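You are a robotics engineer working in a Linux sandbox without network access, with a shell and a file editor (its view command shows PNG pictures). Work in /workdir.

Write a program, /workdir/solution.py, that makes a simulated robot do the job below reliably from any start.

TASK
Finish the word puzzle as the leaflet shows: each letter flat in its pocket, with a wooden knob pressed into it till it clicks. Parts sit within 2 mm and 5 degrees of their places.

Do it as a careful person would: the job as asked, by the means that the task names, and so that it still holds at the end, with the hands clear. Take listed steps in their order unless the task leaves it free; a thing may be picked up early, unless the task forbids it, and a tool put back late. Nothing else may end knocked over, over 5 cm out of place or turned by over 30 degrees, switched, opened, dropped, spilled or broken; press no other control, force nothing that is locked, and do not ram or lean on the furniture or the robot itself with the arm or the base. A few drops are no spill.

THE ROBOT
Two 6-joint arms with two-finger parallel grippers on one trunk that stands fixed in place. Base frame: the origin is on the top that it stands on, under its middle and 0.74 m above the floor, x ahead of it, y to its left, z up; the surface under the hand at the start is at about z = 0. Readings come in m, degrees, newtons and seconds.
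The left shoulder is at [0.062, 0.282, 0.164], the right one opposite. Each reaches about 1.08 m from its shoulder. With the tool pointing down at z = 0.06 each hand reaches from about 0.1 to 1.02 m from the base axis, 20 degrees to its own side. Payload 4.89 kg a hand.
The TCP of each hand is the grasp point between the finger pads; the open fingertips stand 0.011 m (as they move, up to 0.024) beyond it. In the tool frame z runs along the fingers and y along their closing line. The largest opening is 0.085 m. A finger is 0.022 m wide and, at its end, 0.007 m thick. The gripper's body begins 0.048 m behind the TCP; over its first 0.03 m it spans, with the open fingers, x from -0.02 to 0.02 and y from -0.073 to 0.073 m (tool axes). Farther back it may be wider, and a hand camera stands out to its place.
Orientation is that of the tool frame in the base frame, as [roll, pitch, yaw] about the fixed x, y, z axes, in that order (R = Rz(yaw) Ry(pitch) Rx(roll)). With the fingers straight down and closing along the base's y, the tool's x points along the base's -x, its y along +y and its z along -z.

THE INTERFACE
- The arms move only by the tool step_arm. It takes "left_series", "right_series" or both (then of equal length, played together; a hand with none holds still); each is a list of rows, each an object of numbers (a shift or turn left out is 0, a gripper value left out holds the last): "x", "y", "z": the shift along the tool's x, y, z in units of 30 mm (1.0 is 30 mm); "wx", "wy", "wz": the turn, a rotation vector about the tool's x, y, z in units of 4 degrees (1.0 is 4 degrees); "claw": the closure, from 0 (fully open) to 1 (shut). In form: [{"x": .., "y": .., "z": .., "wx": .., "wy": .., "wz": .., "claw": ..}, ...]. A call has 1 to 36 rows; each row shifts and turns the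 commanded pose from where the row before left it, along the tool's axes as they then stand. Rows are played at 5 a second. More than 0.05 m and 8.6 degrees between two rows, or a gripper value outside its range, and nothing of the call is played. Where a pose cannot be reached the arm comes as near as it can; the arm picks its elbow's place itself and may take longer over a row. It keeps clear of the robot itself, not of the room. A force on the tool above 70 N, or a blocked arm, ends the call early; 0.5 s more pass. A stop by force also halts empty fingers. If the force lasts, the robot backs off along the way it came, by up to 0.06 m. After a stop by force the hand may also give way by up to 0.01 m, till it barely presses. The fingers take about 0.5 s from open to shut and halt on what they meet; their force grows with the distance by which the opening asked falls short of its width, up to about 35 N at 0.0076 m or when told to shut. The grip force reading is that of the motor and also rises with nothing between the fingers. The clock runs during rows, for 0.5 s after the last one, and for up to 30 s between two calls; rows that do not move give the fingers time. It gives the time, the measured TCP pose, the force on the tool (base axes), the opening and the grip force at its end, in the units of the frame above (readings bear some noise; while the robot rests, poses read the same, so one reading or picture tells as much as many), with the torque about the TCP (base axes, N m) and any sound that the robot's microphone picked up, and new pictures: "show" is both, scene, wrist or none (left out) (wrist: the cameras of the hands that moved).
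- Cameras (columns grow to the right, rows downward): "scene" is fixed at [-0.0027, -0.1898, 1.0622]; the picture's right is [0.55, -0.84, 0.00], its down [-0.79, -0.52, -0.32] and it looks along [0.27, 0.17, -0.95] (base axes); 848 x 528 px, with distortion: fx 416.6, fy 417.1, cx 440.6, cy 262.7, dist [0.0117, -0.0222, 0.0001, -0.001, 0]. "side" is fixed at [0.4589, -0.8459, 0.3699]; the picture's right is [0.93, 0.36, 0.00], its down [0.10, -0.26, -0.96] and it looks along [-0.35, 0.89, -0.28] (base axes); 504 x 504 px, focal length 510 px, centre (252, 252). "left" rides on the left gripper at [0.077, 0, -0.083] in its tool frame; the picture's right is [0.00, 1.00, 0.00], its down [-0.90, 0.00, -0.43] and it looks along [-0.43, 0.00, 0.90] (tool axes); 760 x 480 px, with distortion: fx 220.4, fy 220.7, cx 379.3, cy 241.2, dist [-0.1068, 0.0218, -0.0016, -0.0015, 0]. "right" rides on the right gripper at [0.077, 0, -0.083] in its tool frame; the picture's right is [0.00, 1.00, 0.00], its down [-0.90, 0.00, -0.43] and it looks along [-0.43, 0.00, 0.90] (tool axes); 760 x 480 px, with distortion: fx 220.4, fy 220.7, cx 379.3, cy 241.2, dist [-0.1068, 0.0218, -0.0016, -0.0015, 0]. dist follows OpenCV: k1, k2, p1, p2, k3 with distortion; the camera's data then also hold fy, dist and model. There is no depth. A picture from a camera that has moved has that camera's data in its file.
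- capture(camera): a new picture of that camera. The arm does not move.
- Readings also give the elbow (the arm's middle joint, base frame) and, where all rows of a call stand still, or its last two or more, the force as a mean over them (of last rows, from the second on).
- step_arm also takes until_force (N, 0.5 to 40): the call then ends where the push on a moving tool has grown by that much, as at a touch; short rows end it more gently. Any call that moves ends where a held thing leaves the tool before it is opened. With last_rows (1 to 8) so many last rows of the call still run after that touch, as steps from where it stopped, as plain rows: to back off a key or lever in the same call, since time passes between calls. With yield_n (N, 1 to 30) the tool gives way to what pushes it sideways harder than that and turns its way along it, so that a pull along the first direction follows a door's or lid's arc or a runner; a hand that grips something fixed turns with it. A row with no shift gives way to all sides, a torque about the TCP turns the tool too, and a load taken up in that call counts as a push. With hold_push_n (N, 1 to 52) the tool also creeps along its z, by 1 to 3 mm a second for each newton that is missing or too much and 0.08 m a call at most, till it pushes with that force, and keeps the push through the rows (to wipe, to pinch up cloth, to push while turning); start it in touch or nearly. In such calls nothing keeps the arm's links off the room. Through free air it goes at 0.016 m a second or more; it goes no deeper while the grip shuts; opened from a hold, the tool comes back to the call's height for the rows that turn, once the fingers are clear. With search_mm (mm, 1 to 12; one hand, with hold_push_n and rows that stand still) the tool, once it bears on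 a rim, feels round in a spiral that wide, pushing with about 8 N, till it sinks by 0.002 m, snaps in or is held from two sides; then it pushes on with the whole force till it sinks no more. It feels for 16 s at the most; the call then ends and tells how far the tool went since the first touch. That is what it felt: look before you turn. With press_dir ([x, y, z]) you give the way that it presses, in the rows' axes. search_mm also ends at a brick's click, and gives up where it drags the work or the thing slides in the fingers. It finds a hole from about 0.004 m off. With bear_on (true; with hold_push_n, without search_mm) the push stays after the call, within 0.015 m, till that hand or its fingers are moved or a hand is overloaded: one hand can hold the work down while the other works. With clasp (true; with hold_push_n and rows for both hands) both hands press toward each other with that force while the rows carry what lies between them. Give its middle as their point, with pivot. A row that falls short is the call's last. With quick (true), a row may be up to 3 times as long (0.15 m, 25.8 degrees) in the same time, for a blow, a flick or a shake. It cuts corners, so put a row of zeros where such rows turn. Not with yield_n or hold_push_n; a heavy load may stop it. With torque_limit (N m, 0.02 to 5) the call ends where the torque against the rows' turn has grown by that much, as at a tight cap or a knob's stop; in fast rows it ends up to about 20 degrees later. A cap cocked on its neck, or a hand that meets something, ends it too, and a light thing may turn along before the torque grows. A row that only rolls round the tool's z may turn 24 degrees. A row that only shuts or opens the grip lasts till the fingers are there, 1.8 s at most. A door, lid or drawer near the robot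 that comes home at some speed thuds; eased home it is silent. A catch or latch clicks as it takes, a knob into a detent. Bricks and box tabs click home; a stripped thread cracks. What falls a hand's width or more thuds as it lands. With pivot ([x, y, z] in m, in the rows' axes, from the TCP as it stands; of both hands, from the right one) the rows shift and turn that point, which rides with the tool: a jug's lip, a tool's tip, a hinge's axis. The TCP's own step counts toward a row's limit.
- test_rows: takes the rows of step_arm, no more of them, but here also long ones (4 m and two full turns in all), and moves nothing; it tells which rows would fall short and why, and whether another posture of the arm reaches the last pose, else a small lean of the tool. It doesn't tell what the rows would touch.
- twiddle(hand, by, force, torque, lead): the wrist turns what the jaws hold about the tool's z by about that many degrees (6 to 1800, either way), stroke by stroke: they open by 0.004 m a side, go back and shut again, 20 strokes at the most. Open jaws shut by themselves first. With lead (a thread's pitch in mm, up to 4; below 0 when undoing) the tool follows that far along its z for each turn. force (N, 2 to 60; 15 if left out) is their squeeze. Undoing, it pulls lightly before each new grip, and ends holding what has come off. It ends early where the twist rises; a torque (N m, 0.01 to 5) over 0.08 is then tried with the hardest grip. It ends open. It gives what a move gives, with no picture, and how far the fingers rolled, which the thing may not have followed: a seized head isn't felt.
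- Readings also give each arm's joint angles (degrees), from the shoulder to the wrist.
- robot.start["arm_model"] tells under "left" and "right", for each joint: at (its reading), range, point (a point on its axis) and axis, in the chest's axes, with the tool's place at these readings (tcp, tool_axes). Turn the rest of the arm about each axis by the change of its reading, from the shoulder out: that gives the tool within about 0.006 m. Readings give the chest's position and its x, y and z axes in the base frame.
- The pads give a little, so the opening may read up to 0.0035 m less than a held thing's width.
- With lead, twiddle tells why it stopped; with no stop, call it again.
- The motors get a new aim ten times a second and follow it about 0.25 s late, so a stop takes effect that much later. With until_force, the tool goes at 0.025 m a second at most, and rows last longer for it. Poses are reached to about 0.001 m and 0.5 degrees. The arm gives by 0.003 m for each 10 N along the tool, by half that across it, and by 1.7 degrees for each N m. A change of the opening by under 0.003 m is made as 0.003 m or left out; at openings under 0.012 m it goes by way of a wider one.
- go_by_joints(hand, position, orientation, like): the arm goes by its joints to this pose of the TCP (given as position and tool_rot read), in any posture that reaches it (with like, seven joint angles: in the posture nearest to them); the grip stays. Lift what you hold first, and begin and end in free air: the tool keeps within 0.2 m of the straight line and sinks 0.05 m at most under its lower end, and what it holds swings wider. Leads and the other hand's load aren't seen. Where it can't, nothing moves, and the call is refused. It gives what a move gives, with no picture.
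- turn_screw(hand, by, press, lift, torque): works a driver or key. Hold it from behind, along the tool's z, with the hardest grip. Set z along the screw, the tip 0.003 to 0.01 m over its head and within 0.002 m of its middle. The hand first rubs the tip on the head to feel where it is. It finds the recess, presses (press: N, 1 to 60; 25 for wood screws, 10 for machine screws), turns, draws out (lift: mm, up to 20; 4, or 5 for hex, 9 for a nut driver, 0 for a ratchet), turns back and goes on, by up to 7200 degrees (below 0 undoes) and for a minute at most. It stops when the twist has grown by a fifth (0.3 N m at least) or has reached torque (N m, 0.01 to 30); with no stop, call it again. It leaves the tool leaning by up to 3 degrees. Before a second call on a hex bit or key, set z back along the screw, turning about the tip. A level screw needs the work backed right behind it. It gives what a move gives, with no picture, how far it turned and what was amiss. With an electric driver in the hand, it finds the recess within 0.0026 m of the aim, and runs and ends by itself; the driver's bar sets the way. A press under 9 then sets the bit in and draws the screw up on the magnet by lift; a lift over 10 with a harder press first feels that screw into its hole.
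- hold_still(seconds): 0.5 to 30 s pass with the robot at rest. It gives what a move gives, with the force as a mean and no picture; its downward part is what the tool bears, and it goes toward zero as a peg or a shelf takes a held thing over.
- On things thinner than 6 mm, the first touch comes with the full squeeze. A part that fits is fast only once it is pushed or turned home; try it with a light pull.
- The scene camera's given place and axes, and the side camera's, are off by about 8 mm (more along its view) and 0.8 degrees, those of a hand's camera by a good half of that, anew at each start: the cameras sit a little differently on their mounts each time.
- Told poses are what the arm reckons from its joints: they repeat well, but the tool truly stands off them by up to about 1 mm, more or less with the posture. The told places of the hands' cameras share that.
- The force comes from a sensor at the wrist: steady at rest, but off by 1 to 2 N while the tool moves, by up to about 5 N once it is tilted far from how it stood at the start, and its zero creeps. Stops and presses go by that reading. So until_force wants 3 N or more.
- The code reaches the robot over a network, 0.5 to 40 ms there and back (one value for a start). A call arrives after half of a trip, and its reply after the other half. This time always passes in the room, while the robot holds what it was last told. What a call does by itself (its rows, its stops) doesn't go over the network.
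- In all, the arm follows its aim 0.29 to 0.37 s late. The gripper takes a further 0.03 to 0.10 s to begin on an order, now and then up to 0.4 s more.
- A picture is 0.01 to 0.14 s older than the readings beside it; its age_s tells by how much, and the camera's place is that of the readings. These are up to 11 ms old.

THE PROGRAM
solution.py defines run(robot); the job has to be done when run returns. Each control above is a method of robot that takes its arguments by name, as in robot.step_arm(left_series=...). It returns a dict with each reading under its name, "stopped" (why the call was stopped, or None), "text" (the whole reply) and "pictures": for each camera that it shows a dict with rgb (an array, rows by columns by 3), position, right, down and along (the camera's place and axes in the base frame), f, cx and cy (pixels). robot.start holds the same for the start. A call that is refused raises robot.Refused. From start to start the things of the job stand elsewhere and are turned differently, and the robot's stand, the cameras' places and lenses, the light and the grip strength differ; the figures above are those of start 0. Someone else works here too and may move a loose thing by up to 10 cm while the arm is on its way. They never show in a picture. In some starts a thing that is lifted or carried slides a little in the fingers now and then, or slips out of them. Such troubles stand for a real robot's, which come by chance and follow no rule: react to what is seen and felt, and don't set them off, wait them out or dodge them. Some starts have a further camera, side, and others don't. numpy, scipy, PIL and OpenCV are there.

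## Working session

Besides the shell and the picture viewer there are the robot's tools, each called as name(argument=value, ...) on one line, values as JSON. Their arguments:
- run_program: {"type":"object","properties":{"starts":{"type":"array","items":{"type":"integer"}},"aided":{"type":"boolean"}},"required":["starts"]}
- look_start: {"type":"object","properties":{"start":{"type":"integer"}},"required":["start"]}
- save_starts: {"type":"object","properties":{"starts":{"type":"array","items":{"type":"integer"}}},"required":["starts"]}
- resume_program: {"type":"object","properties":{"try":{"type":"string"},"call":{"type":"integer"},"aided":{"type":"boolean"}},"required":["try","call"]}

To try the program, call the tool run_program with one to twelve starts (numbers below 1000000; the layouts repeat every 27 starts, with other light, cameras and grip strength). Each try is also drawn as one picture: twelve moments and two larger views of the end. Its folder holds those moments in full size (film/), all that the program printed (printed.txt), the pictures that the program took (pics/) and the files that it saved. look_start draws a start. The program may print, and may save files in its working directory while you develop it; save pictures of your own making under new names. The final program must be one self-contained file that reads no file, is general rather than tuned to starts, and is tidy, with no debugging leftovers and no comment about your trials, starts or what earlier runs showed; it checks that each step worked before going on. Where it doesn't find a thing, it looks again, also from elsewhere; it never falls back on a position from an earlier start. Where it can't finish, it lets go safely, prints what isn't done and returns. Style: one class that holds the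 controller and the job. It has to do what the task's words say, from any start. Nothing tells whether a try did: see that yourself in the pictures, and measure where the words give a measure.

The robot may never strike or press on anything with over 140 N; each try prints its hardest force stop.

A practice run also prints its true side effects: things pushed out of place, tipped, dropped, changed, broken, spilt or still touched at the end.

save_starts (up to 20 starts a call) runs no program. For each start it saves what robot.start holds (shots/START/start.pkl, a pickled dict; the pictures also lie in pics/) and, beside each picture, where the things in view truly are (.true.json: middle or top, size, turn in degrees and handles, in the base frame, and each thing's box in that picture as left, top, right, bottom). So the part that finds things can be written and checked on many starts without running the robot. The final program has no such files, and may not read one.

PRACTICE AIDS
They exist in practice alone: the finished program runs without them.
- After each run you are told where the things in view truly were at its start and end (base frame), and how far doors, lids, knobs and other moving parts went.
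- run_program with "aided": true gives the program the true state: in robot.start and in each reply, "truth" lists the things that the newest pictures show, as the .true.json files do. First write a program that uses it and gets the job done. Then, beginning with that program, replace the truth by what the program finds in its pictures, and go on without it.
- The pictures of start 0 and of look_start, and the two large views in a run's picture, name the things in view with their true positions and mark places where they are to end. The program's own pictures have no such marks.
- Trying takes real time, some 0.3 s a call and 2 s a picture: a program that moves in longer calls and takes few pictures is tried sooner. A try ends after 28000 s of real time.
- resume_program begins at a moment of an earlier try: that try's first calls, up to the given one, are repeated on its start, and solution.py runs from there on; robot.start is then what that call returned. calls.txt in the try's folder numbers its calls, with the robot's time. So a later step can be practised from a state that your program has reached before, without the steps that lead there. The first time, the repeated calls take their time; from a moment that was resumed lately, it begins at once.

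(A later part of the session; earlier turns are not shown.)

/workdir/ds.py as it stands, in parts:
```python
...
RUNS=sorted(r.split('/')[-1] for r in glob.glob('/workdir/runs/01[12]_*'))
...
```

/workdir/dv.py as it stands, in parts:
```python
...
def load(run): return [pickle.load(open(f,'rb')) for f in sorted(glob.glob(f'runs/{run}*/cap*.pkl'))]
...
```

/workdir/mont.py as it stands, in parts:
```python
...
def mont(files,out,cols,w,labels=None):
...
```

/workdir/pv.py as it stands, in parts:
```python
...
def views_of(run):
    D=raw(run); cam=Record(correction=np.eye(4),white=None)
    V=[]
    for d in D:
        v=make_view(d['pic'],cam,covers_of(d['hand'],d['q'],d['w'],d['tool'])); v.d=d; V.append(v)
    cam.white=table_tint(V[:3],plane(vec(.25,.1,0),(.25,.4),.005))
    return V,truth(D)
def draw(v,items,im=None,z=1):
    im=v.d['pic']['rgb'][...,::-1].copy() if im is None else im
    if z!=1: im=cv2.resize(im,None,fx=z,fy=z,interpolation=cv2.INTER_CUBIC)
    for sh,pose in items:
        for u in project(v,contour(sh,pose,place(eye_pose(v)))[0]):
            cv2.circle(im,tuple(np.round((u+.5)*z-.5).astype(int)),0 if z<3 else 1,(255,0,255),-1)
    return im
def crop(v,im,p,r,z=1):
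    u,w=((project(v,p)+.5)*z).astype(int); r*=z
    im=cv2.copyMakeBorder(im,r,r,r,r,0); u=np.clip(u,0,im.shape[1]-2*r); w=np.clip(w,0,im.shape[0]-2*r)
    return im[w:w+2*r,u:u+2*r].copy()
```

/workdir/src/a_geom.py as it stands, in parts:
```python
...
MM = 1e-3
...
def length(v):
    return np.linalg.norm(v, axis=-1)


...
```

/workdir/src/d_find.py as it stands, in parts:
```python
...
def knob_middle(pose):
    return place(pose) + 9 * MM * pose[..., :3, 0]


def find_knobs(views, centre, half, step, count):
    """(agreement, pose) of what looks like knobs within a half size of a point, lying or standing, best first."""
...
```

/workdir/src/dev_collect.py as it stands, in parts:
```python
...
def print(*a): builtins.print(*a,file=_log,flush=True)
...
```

```bash
cd /workdir && cat src/e_motion.py src/dev_collect.py && cat pv.py ds.py t1.py t3.py fake.py build.py
```

```text
class WordPuzzle:
    """The controller and the job."""

    def __init__(self, robot):
        self.robot = robot
        self.readings = dict(robot.start)
        self.hand = "right"
        self.aim = {hand: self.tool(hand) for hand in MIRROR}
        self.opening = dict.fromkeys(MIRROR, FULL_OPENING)
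        self.mount = {hand: Record(pose=np.eye(4), known=False) for hand in MIRROR}
        self.load = np.empty((0, 3))
        self.furniture = []
        self.random = np.random.default_rng(0)

    # ------------------------------------------------------------ readings and plain moves

    def tool(self, hand=None):
        hand = hand or self.hand
        axes = Rotation.from_euler("xyz", self.readings[f"{hand}_tool_rot"], degrees=True).as_matrix()
        return from_axes(np.array(self.readings[f"{hand}_position"]), axes[:, 0], axes[:, 2])

    def joints(self, hand=None):
        return np.delete(self.readings[f"{hand or self.hand}_joint angles"], 2)

    def width(self):
        return self.readings[f"{self.hand}_opening"]

    def send(self, rows, **options):
        reply = self.robot.step_arm(**{f"{self.hand}_series": rows}, **options)
        self.readings.update(reply)
        return reply

    def rows_along(self, path, stride=0.045):
        rows, pose = [], self.aim[self.hand]
        for goal in path:
            twist = to_twist(inverse(pose) @ goal)
            count = int(max(length(twist[:3]) / stride, length(twist[3:]) / 8.2)) + 1
            shift, turn = twist[:3] / count, twist[3:] / count
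            for _ in range(count):
                rows.append(dict(zip(("x", "y", "z", "wx", "wy", "wz"), np.r_[shift / 0.03, turn / 4].tolist())))
                shift = Rotation.from_rotvec(-turn, degrees=True).apply(shift)
            pose = goal
        return rows

    def play(self, path, stride=0.045, **options):
        """Runs the tool through poses; tells whether it came to the last one."""
        rows = self.rows_along(path, stride) + [{}, {}]
        rows[0]["claw"] = 1 - self.opening[self.hand] / FULL_OPENING
        stopped = any(self.send(rows[i:i + 36], **options)["stopped"] for i in range(0, len(rows), 36))
        error = to_twist(inverse(path[-1]) @ self.tool())
        astray = length(error[:3]) / (1.5 * MM) + length(error[3:]) / 2.0
        self.aim[self.hand] = self.tool() if stopped or astray > 1 else path[-1]
        return not stopped and astray < 5

    def settle(self, goal):
        """Takes out what a move left over."""
        for _ in range(3):
            error = to_twist(inverse(goal) @ self.tool())
            if length(error[:3]) < 0.4 * MM and length(error[3:]) < 0.3:
                return
            self.aim[self.hand] = self.tool()
            self.play([goal])

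    def set_opening(self, opening):
        self.opening[self.hand] = opening
        self.send([{"claw": 1 - opening / FULL_OPENING}])

    # ------------------------------------------------------------ keeping clear

    def clearance(self, q, opening, solids, load=np.empty((0, 3))):
        """Room to spare for the working arm in the postures q (n, 6); negative where it comes too near."""
        arm = arm_capsules(self.hand, q, opening)
        other = arm_capsules(OTHER[self.hand], self.joints(OTHER[self.hand]), FULL_OPENING)
        balls = np.linspace(arm.a[:, 4:11], arm.b[:, 4:11], 5, axis=2)
        return np.min([capsule_gap(arm, np.s_[5:], arm, np.s_[:3]) - 0.036,
                       capsule_gap(arm, np.s_[8:], arm, np.s_[3:5]) - 0.02,
                       capsule_gap(arm, np.s_[2:], other, np.s_[:]) - 0.036,
                       capsule_gap(arm, np.s_[4:], MAST, np.s_[:]) - 0.007,
                       (solid_gap(balls, solids) - arm.radius[4:11, None]).min((1, 2)) - 0.006,
                       solid_gap(carried(arm.tool, np.r_[finger_points(opening), load]), solids).min(1) - 1.5 * MM], 0)

    def travel_clearance(self, q, opening=None):
        """The same for moving about, which keeps above all the small things."""
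        opening = max(self.opening[self.hand], self.width()) if opening is None else opening
        return self.clearance(q, opening, self.furniture + [TRAVEL_FLOOR], self.load)

    def route(self, goal):
        """Tool poses of a free way to a posture: straight by the joints, else over the top, else round about."""
        ends = np.array([self.joints(), goal])
        least = min(self.travel_clearance(ends).min(), 0) - MM
        tools = arm_chain(self.hand, ends).tool
        raised = [joints_for(self.hand, shifted(tools, np.maximum(level - place(tools)[:, 2:], 0) * UP))
                  for level in (0.0, 0.09, 0.13, 0.2, 0.3)]
        raised = [np.where(np.isnan(pair), ends, pair) for pair in raised]
        spread = np.array([25.0, 20.0, 25.0, 25.0, 15.0, 50.0])
        detours = (np.insert(pair, 1, pair.mean(0) + self.random.normal(size=6) * spread * (0.3 + i / 200), 0)
                   for i, pair in zip(range(300), itertools.cycle(raised)))
        for way in itertools.chain(raised, detours):
            way = np.vstack([ends[0], np.clip(way, JOINT_LOW, JOINT_HIGH), ends[1]])
            q = np.concatenate(np.linspace(way[:-1], way[1:], 40, axis=1))
            tools = arm_chain(self.hand, q).tool
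            turns = Rotation.from_matrix(tools[:, :3, :3])
            rows = np.cumsum(np.r_[0, np.maximum(length(np.diff(place(tools), axis=0)) / 0.042,
                                                 np.degrees((turns[:-1].inv() * turns[1:]).magnitude()) / 7.8)])
            marks = np.linspace(0, rows[-1], 2 * int(rows[-1]) + 3)
            q = vec(*(np.interp(marks, rows, column) for column in q.T))
            if self.travel_clearance(q).min() >= least:
                return arm_chain(self.hand, q[2::2]).tool
        return None

    def travel(self, goal):
        """Moves through free air to a posture; tells whether it got there."""
        path = self.route(goal)
        return path is not None and self.play(path)

    def rise(self, level=None):
        """Straight up, till the fingers and what they hold are above the small things."""
        aim = self.aim[self.hand]
        lowest = carried(aim, np.r_[finger_points(self.width()), self.load])[:, 2].min()
        lift = (level or TRAVEL_HEIGHT) - lowest
        if lift > MM:
            self.play([shifted(aim, lift * UP)], stride=0.02)

    def park(self):
        if np.abs(self.joints() - PARKED).max() > 5:
            drawn_in = np.r_[min(self.joints()[0], 0.0), DRAWN_IN[1:]]
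            if not (self.travel(drawn_in) and self.travel(PARKED)):
                raise RuntimeError(f"the {self.hand} arm cannot get out of the way")

    def take_turn(self, hand):
        """One arm works while the other is parked behind its shoulder."""
        if hand != self.hand:
            self.park()
            self.hand = hand
            if np.abs(self.joints() - PARKED).max() <= 5:
                self.travel(DRAWN_IN)

    def cheapest(self, tools, cost, opening):
        """The posture of the least cost among tool poses that the arm can take in free air, or None."""
        q = joints_for(self.hand, tools)
        cost = cost + np.abs(q - self.joints()) @ JOINT_COST
        order = np.argsort(cost)[:np.isfinite(cost).sum()]
        for start in range(0, len(order), 100):
            batch = q[order[start:start + 100]]
            free = self.travel_clearance(batch, opening) > MM
            if free.any():
                return batch[free][0]
        return None

    # ------------------------------------------------------------ looking

    def picture(self):
        return make_view(self.robot.capture(camera=self.hand)["pictures"][self.hand], self.mount[self.hand],
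                         self.tool(), self.width())

    def look_at(self, target, height, azimuths=np.arange(0, 360, 15), leans=(0, -20, 20, 40), apart_from=()):
        """A picture of a point from about that high above it, taken away from earlier views; None if none can be."""
        ring, bearing, lift, azimuth, lean = grid([0.03, 0.07, 0.13, 0.2], np.arange(0, 360, 45), [0, 0.035, 0.09],
                                                  azimuths, leans).T
        eyes = target + ring[:, None] * heading(bearing) + (height + lift)[:, None] * UP
        tools = tool_frame(eyes, azimuth, lean) @ frame(-CAMERA)
        sight = (unit(target - eyes)[:, None] @ tools[:, :3, :3])[:, 0]
        above_fingers = np.degrees(np.arctan2(sight[:, 0], sight[:, 2]))
        usable = (np.abs(above_fingers + 5) < 22) & (np.abs(sight[:, 1]) < 0.55)
        for body in (MAST, arm_capsules(OTHER[self.hand], self.joints(OTHER[self.hand]), FULL_OPENING)):
            usable &= (segment_gap(eyes[:, None], target, body.a, body.b) - body.radius).min(1) > 0.02
        for view in apart_from:
            usable &= length(eyes - place(view.told)) > 0.05
        cost = (ring + lift) / 0.03 + np.abs(lean) / 40
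        posture = self.cheapest(tools[usable], cost[usable], FULL_OPENING)
        self.opening[self.hand] = FULL_OPENING
        return self.picture() if posture is not None and self.travel(posture) else None

import pickle,builtins
_log=open('log.txt','w')
def print(*a): builtins.print(*a,file=_log,flush=True)
def make_view(picture, mount, tool, opening):
    told = from_axes(np.array(picture["position"]), unit(np.array(picture["right"])), unit(np.array(picture["along"])))
    return Record(told=told)

class Collect(WordPuzzle):
    n=0
    def picture(self):
        o=self.robot.capture(camera=self.hand)
        pickle.dump(dict(pic=o['pictures'][self.hand],tool=self.tool(),w=self.width(),hand=self.hand,tag=self.tag,truth=o['truth'],q=self.joints()),open(f'v_{self.n:03d}.pkl','wb')); self.n+=1
        self.truth=o['truth']
        return make_view(o['pictures'][self.hand],None,None,None)
    def play(self,path,**k):
        r=super().play(path,**k)
        e=to_twist(inverse(path[-1])@self.tool())
        print(self.hand,'play',len(path),r,np.round(place(path[-1]),3),'err',np.round(e[:3]*1e3,1),np.round(e[3:],1),self.readings['stopped'] or '',self.readings['time_s'])
        return r

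def run(robot):
    c=Collect(robot)
    th={}
    def note(T):
        for t in T:
            if not any(k[0]==t['name'] and length(np.array(k[1])-t['centre'])<.015 for k in th): th[(t['name'],tuple(t['centre']))]=t
    note(robot.start['truth'])
    c.furniture=[solid(frame(np.array([.7,0,0])),[.3,1,.28])]
    for hand in ('right','left'):
        c.hand=hand; c.rise(.33)
        if hand=='right': print(c.travel(DRAWN_IN))
    c.take_turn('right')
    c.tag='survey'
    for y,az,lean in ((-.15,180,15),(.08,180,15),(.3,180,15)):
        T=tool_frame(np.array([.22,y,.41]),az,lean)@frame(-CAMERA)
        print(c.travel(joints_for('right',T))); c.picture(); note(c.truth)
    by=lambda n:[t for t in th.values() if n in t['name']]
    L=by('leaflet')[0]; a=L['yaw']+90
    c.furniture=[solid(frame(np.array(L['centre']),a,-54)@frame(-.05*UP),[.164,.21,.05],.008)]
    for b in by('supply'): c.furniture.append(solid(frame(np.array(b['centre']),b['yaw']),np.array(b['size'])/2,.01))
    B=by('board')
    B=np.array(B[0]['centre']) if B else np.array(by('block')[0]['centre'])-[.12,0,0]
    c.tag='board'
    for az,dy,h,lean in ((180,.06,.16,0),(180,-.06,.16,0),(90,-.03,.2,0),(0,0,.19,20),(-60,0.03,.2,0)):
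        v=c.look_at(B+[0,dy,0],h,np.arange(-30,31,15)+az,(lean,)); print('board',az,v is not None); note(c.truth)
    for t in sorted(by('wooden knob')+by('letter'),key=lambda t:t['centre'][1]):
        c.tag=(t['name'],t['centre']); vs=[]
        for i in range(2):
            v=c.look_at(np.array(t['centre']),.135,apart_from=vs); print(c.tag,v is not None)
            if v: vs.append(v)
# perception dev helpers
from ds import *
import importlib,time
from mont import mont
src=''.join(open(f'/workdir/src/{p}.py').read() for p in ('a_geom','b_shapes','c_camera','d_find') if __import__('os').path.exists(f'/workdir/src/{p}.py'))
exec(compile(src,'src','exec'))
np.set_printoptions(precision=2,suppress=True,linewidth=200)
def covers_of(hand,q,w,tool):
    pieces=[]
    own=arm_capsules(hand,q,w); oth=arm_capsules(OTHER[hand],PARKED,FULL_OPENING)
    for body,some in ((MAST,np.s_[:]),(own,np.s_[:5]),(oth,np.s_[:5])):
        ends=np.linspace(body.a[some],body.b[some],5,axis=1)
        balls=ends[:,:,None]+body.radius[some,None,None,None]*BALL
        pieces+=list(np.concatenate([balls[:,:-1],balls[:,1:]],2).reshape(-1,52,3))
    return pieces+[carried(tool,p) for p in hand_pieces(w)]
def views_of(run):
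    D=raw(run); cam=Record(correction=np.eye(4),white=None)
    V=[]
    for d in D:
        v=make_view(d['pic'],cam,covers_of(d['hand'],d['q'],d['w'],d['tool'])); v.d=d; V.append(v)
    cam.white=table_tint(V[:3],plane(vec(.25,.1,0),(.25,.4),.005))
    return V,truth(D)
def draw(v,items,im=None,z=1):
    im=v.d['pic']['rgb'][...,::-1].copy() if im is None else im
    if z!=1: im=cv2.resize(im,None,fx=z,fy=z,interpolation=cv2.INTER_CUBIC)
    for sh,pose in items:
        for u in project(v,contour(sh,pose,place(eye_pose(v)))[0]):
            cv2.circle(im,tuple(np.round((u+.5)*z-.5).astype(int)),0 if z<3 else 1,(255,0,255),-1)
    return im
def crop(v,im,p,r,z=1):
    u,w=((project(v,p)+.5)*z).astype(int); r*=z
    im=cv2.copyMakeBorder(im,r,r,r,r,0); u=np.clip(u,0,im.shape[1]-2*r); w=np.clip(w,0,im.shape[0]-2*r)
    return im[w:w+2*r,u:u+2*r].copy()
import pickle,glob,numpy as np,cv2
RUNS=sorted(r.split('/')[-1] for r in glob.glob('/workdir/runs/01[12]_*'))
def raw(run): return [pickle.load(open(f,'rb')) for f in sorted(glob.glob(f'/workdir/runs/{run}/v_*.pkl'))]
def truth(D):
    th=[]
    for d in D[::-1]:
        for t in d['truth']:
            if not any(k['name']==t['name'] and (t['name']!='wooden knob' and 'supply' not in t['name'] or np.linalg.norm(np.array(k['centre'])-t['centre'])<.015) for k in th): th.append(t)
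    return th
from pv import *
BOARD=board_shape(WORD)
out={}
for run in RUNS:
    V,T=views_of(run); t=time.time()
    a,B=find_flat(V[:3],BOARD,vec(.25,.1,0),(.3,.45),4*MM,6); t1=time.time()-t
    tb=[k for k in T if 'board' in k['name']][0]
    o=f"{run[9:]} survey {a:.2f} {(place(B)-tb['centre'])[:2]*1e3} {yaw(B):.1f} t{t1:.1f}"
    a,B=find_flat(V[3:4],BOARD,place(B),(.17,.17),2.5*MM,4)
    for n in range(4,9):
        B=fit(V[3:n],BOARD,B,FLAT,(8,5,3,2) if n<8 else (8,5,3,2,1.5,1.5),True)
    c=to_twist(V[0].camera.correction)
    res=[np.median(np.abs((e:=edges(v,BOARD,B,1.5*MM)).offset/e.pixel)) for v in V[:8]]
    print(o,f"| {agreement(V[3:8],BOARD,B):.2f}",(place(B)-tb['centre'])[:2]*1e3,f"{yaw(B):.2f}",c[:3]*1e3,c[3:],np.array(res),f't{time.time()-t:.1f}')
    out[run]=(V[0].camera.correction,B)
pickle.dump(out,open('cal.pkl','wb'))
from pv import *
C=pickle.load(open('cal.pkl','rb'))
R={n:[] for n in WORD}
for run in RUNS:
    V,T=views_of(run); V[0].camera.correction,B=C[run]; o=run[9:]; t=time.time()
    for n,col in zip(WORD,('red','yellow','green','blue')):
        a,P=find_flat(V[:8],SHAPES[n],vec(.23,.13,0),(.33,.52),3*MM)
        W=[v for v in V if v.d['tag'][0]==col+' letter']
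        tr=[k for k in W[-1].d['truth'] if k['name']==col+' letter'][0]
        a2,P2=find_flat(W,SHAPES[n],np.array(tr['centre'])*[1,1,0]+[.01,.01,0],.07,2*MM)
        c=carried(P2,np.array([[{'P':.0149,'L':.01385}.get(n,0),0,0]]))[0]
        o+=f" | {n} {a:.2f} d{length(place(P)-place(P2))*1e3:.1f} {a2:.2f} {((c-tr['centre'])[:2]*1e3).round(1)} {wrap(yaw(P2)-tr['yaw']):.1f}"
        for v in W:
            e=edges(v,SHAPES[n],P2,1.5*MM); R[n].append(np.c_[carried(inverse(P2),e.points)*1e3,e.normals@P2[:3,:3],e.offset*1e3,e.clear])
    a,P=find_flat(V[:8],SHAPES['block'],vec(.23,.13,0),(.33,.52),3*MM,6); tr=[k for k in T if 'block' in k['name']][0]
    print(o,f"| K {a:.2f} {((place(P)-tr['centre'])[:2]*1e3).round(1)} t{time.time()-t:.1f}")
im=np.full((560,1900,3),255,np.uint8)
for k,n in enumerate(WORD):
    r0=np.concatenate(R[n]); r0=r0[r0[:,7]>.5]
    for top in (0,1):
      r1=r0[(r0[:,2]>5)==top]; print(n,top,np.median(r1[:,6]).round(2),r1[:,6].std().round(2))
      u,inv=np.unique(r1[:,:2].round(2),axis=0,return_inverse=True)
      for i,p in enumerate(u):
        r=r1[inv==i]; q=p+unit(r[:,3:5].mean(0))*np.median(r[:,6])*8
        f=lambda p:(int((p[0]+30+k*70)*6.5),int((43-p[1])*6.5)+top*2)
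        cv2.line(im,f(p),f(q),(0,0,255) if top else (255,0,0),1); cv2.circle(im,f(p),1,(0,0,0),-1)
cv2.imwrite('v/a.png',im)
# kinematic stand-in for the robot, to catch plain errors offline
import pickle,sys,time,numpy as np,os
from gaps import things
class Fake:
    class Refused(Exception): pass
    def __init__(s,n,M):
        s.M=M; s.start=pickle.load(open(f'/workdir/shots/{n}/start.pkl','rb')); s.start['truth']=things(n); s.st=dict(s.start); s.t=0
    def step_arm(s,**k):
        M=s.M
        for h in('left','right'):
            rows=k.get(h+'_series')
            if not rows: continue
            assert len(rows)<=36
            R=M.Rotation.from_euler('xyz',s.st[h+'_tool_rot'],degrees=True).as_matrix(); T=M.from_axes(np.array(s.st[h+'_position']),R[:,0],R[:,2])
            for r in rows:
                tw=np.array([r.get(a,0) for a in('x','y','z','wx','wy','wz')])*[.03,.03,.03,4,4,4]
                assert np.linalg.norm(tw[:3])<=.05 and np.linalg.norm(tw[3:])<=8.6
                T=T@M.from_twist(tw); s.t+=.2
                if 'claw' in r: s.st[h+'_opening']=.0852*(1-r['claw'])
            s.st[h+'_position']=list(T[:3,3]); s.st[h+'_tool_rot']=list(M.Rotation.from_matrix(T[:3,:3]).as_euler('xyz',degrees=True))
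            lo,hi=M.JOINT_LOW.copy(),M.JOINT_HIGH.copy(); M.JOINT_LOW-=3; M.JOINT_HIGH+=3
            s.st[h+'_joint angles']=list(np.insert(M.joints_for(h,T),2,0)); M.JOINT_LOW[:]=lo; M.JOINT_HIGH[:]=hi
        s.t+=.5; s.st['time_s']=round(s.t,1); s.st['stopped']=None
        return dict(s.st)
    def capture(s,camera):
        M=s.M;h=camera
        R=M.Rotation.from_euler('xyz',s.st[h+'_tool_rot'],degrees=True).as_matrix()
        p=dict(s.start['pictures'][h],position=s.st[h+'_position']+R@M.CAMERA,right=R@[0,1,0],down=R@[-.9026,0,-.4305],along=R@[-.4305,0,.9026])
        return dict(pictures={h:p},truth=s.start['truth'])
if __name__=='__main__':
    import solution
    for n in sys.argv[1:]:
        f=Fake(int(n),solution); os.makedirs('/tmp/f',exist_ok=True); os.chdir('/tmp/f'); t=time.time(); solution.run(f); print('cpu',time.time()-t); os.chdir('/workdir')
import sys
parts=sys.argv[1:]
open('solution.py','w').write(''.join(open(f'src/{p}.py').read() for p in parts))
```

```bash
cd /workdir && cat > t4.py <<'EOF'
from pv import *
import sys
C=pickle.load(open('cal.pkl','rb'))
ims=[];labs=[]
for run in (RUNS if len(sys.argv)<2 else [r for r in RUNS if r.split('start')[1] in sys.argv[1:]]):
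    V,T=views_of(run); V[0].camera.correction,B=C[run]; t=time.time()
    tags=[]
    for v in V:
        if v.d['tag'][0]=='wooden knob' and v.d['tag'] not in tags: tags.append(v.d['tag'])
    for tag in tags:
        W=[v for v in V if v.d['tag']==tag]
        c=np.array(tag[1]); tr=min([k for k in W[-1].d['truth'] if k['name']=='wooden knob'],key=lambda k:length(c-k['centre'])); c=np.array(tr['centre'])
        t=time.time(); K=find_knobs(W,c*[1,1,0]+[.005,.005,0],.045,1.2*MM,3)
        K2=sorted(K,key=lambda k:length(knob_middle(k[1])-c))
        if not K2: print(run[9:],'none'); continue
        a,P=K2[0]
        print(f"{run[9:]:>3} z{c[2]*1e3:.0f} a={a:.2f} d={((knob_middle(P)-c)*1e3).round(1)} dip {-np.degrees(np.arcsin(P[2,0])):.1f} others",[f'{k[0]:.2f}' for k in K2[1:]],f't{time.time()-t:.1f}')
        for v in W[:2]:
            ims.append(crop(v,draw(v,[(SHAPES['knob'],P)],z=4),c,30,4)); labs.append(f'{run[9:]} {a:.2f}')
for i in range(0,len(ims),48): mont(ims[i:i+48],f'v/k{i//48}.png',8,240,labs[i:i+48])
EOF
python t4.py; cat mont.py
```

```text
  0 z6 a=0.96 d=[ 0.6 -1.   2.7] dip 8.0 others [] t0.3
  0 z17 a=0.84 d=[ 0.8 -1.3  2.4] dip 12.3 others ['0.61', '0.59', '0.52'] t0.5
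  0 z13 a=0.83 d=[ 1.5 -1.   1.2] dip 17.9 others ['0.62', '0.64', '0.20'] t0.5
  0 z6 a=0.97 d=[ 0.9 -0.8  2.5] dip 5.2 others ['0.50', '0.54', '0.74'] t0.4
 11 z6 a=0.95 d=[-0.3 -1.2  2.9] dip 10.7 others ['0.49', '0.43', '0.60', '0.24'] t0.5
 11 z6 a=0.96 d=[ 0.6 -1.5  2.3] dip 10.5 others [] t0.3
 11 z6 a=0.95 d=[ 0.5 -1.1  2.2] dip 7.6 others ['0.47', '0.58', '0.47', '0.46'] t0.5
 11 z17 a=0.95 d=[ 1.2 -0.5  1.3] dip 14.2 others ['0.58', '0.60', '0.56'] t0.4
 18 z6 a=0.96 d=[-0.6 -0.2  2.8] dip 5.8 others [] t0.3
 18 z13 a=0.95 d=[-1.5 -0.6  2.7] dip -1.6 others ['0.53', '0.52', '0.39', '0.38'] t0.5
 18 z6 a=0.95 d=[-1.1 -0.1  3. ] dip 9.3 others [] t0.2
 18 z6 a=0.97 d=[-1.  -0.7  4.1] dip 8.9 others [] t0.3
  8 z6 a=0.96 d=[-1.6 -0.3  1.9] dip 6.4 others ['0.63', '0.74', '0.51', '0.50', '0.43', '0.51'] t0.4
  8 z6 a=0.88 d=[-2.   0.3  1.3] dip 8.5 others ['0.12', '0.16', '0.19', '0.29'] t0.3
  8 z6 a=0.97 d=[-2.3  0.3  2.9] dip 6.4 others ['0.60', '0.53', '0.64', '0.57', '0.23'] t0.5
  8 z6 a=0.94 d=[-2.3 -0.8  2.1] dip 7.2 others ['0.58', '0.42', '0.49'] t0.4
 13 z6 a=0.95 d=[0.9 0.5 1.2] dip 12.1 others [] t0.2
 13 z6 a=0.95 d=[0.8 1.  2.5] dip 7.4 others ['0.60', '0.85'] t0.5
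 13 z18 a=0.84 d=[0.9 0.  0.1] dip 13.0 others ['0.97', '0.52', '0.59'] t0.6
 13 z7 a=0.96 d=[ 0.5 -0.1  3.7] dip 7.3 others ['0.22'] t0.5
 14 z6 a=0.97 d=[ 0.2 -1.1  2.5] dip 7.7 others [] t0.3
 14 z6 a=0.97 d=[-0.9 -0.8  2.2] dip 4.5 others [] t0.3
 14 z6 a=0.97 d=[-0.4 -0.8  2. ] dip 8.9 others ['0.13'] t0.3
 14 z18 a=0.78 d=[ 0.2 -0.7  0.3] dip 2.0 others ['0.61', '0.51', '0.50'] t0.5
 17 z7 a=0.95 d=[-0.1  1.1  3.2] dip 5.7 others ['0.44', '0.95', '0.53'] t0.5
 17 z6 a=0.96 d=[-0.7  1.   2.3] dip 7.1 others ['0.34', '0.41'] t0.4
 17 z18 a=0.82 d=[-0.5  1.5  1.3] dip 6.1 others ['0.57', '0.57', '0.51'] t0.6
 17 z7 a=0.96 d=[-0.5  0.6  3.3] dip 6.1 others [] t0.3
 19 z6 a=0.97 d=[0.8 0.1 2.2] dip 8.6 others [] t0.2
 19 z18 a=0.76 d=[-0.   0.4  1.7] dip 11.4 others ['0.62', '0.60', '0.43'] t0.5
 19 z6 a=0.97 d=[0.9 0.5 2.4] dip 2.7 others ['0.56', '0.61'] t0.4
 19 z7 a=0.98 d=[ 0.4 -0.2  1.3] dip 7.7 others [] t0.2
 21 z6 a=0.96 d=[-0.7 -0.4  3. ] dip 7.3 others ['0.46', '0.54'] t0.4
 21 z6 a=0.97 d=[-0.6  0.5  2.3] dip 5.5 others ['0.61', '0.47', '0.56', '0.42'] t0.5
 21 z14 a=0.66 d=[ 24.8 -11.1  -1.9] dip 6.5 others ['0.71', '0.47', '0.18'] t0.5
 21 z6 a=0.92 d=[ 0.1 -0.6  1.7] dip 7.1 others ['0.12', '0.14', '0.13'] t0.5
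 22 z6 a=0.96 d=[ 0.6 -0.3  1.7] dip 7.6 others [] t0.3
 22 z17 a=0.97 d=[ 0.4 -0.4  0.6] dip -20.3 others [] t0.3
 22 z6 a=0.94 d=[ 0.1 -0.3  3. ] dip 5.0 others [] t0.3
 22 z6 a=0.97 d=[ 0.8 -0.5  3.3] dip 4.2 others ['0.56', '0.60'] t0.5
 23 z6 a=0.96 d=[1.  0.3 3.4] dip 4.8 others ['0.53', '0.50', '0.55', '0.14'] t0.5
 23 z6 a=0.95 d=[ 0.1 -0.5  2.2] dip 8.4 others ['0.95'] t0.4
 23 z17 a=0.94 d=[ 0.7 -0.1  1.4] dip 6.9 others [] t0.3
 23 z6 a=0.94 d=[ 0.2 -0.5  2.3] dip 4.8 others [] t0.3
 26 z6 a=0.97 d=[-0.6  0.4  2.3] dip 9.1 others [] t0.2
 26 z14 a=0.94 d=[ 0.  -0.  -7.6] dip 80.8 others ['0.59', '0.30', '0.24', '0.15'] t0.4
 26 z6 a=0.96 d=[-0.6  0.3  1.6] dip 7.5 others [] t0.2
 26 z6 a=0.97 d=[ 0.1 -0.1  2.2] dip 4.1 others [] t0.3
  5 z6 a=0.94 d=[-0.1 -0.6  1.3] dip 5.1 others [] t0.2
  5 z18 a=0.63 d=[14.9 15.8 -4.9] dip -1.9 others ['0.61', '0.55', '0.63', '0.53'] t0.6
  5 z6 a=0.97 d=[ 0.1 -1.7  2. ] dip 5.6 others [] t0.3
  5 z6 a=0.95 d=[ 0.8 -2.   2.1] dip 6.0 others [] t0.3
 57 z6 a=0.95 d=[ 1.4 -0.8  2.6] dip 3.2 others [] t0.3
 57 z6 a=0.96 d=[ 1.5 -1.1  3.1] dip 8.6 others ['0.17'] t0.3
 57 z6 a=0.97 d=[ 1.4 -0.9  2.3] dip 4.9 others [] t0.3
 57 z6 a=0.96 d=[ 0.6 -0.3  1.7] dip 8.0 others [] t0.2
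  7 z6 a=0.96 d=[-0.6  0.1  1.9] dip 7.5 others [] t0.3
  7 z6 a=0.96 d=[-0.6 -0.6  2.2] dip 8.5 others [] t0.3
  7 z17 a=0.78 d=[ 8.3  0.7 -6.1] dip 85.2 others ['0.50', '0.33', '0.26', '0.22'] t0.4
  7 z6 a=0.97 d=[-1.3 -0.5  2. ] dip 3.8 others ['0.55', '0.45', '0.50'] t0.4
  9 z6 a=0.97 d=[0.9 0.1 1.2] dip 8.9 others ['0.96'] t0.4
  9 z6 a=0.96 d=[1.3 0.1 2.1] dip 7.3 others ['0.96'] t0.5
  9 z6 a=0.97 d=[ 0.5 -0.6  2.2] dip 6.4 others [] t0.3
  9 z18 a=0.78 d=[-0.3  1.2 -1.2] dip 14.8 others ['0.54', '0.47', '0.58', '0.15'] t0.5
import cv2,sys,numpy as np
def mont(files,out,cols,w,labels=None):
    ims=[]
    for i,f in enumerate(files):
        im=cv2.imread(f) if isinstance(f,str) else f
        h=int(im.shape[0]*w/im.shape[1]); im=cv2.resize(im,(w,h),interpolation=cv2.INTER_AREA if w<im.shape[1] else cv2.INTER_CUBIC)
        if labels: cv2.putText(im,str(labels[i]),(5,20),0,.6,(0,0,255),2)
        ims.append(im)
    H=max(i.shape[0] for i in ims)
    ims=[cv2.copyMakeBorder(i,0,H-i.shape[0],0,0,0) for i in ims]
    while len(ims)%cols: ims.append(np.zeros_like(ims[0]))
    cv2.imwrite(out,np.vstack([np.hstack(ims[i:i+cols]) for i in range(0,len(ims),cols)]))
if __name__=='__main__':
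    mont(sys.argv[4:],sys.argv[1],int(sys.argv[2]),int(sys.argv[3]),[f.split('/')[1][:8]+'/'+f.split('/')[-1][:-4] for f in sys.argv[4:]])
```

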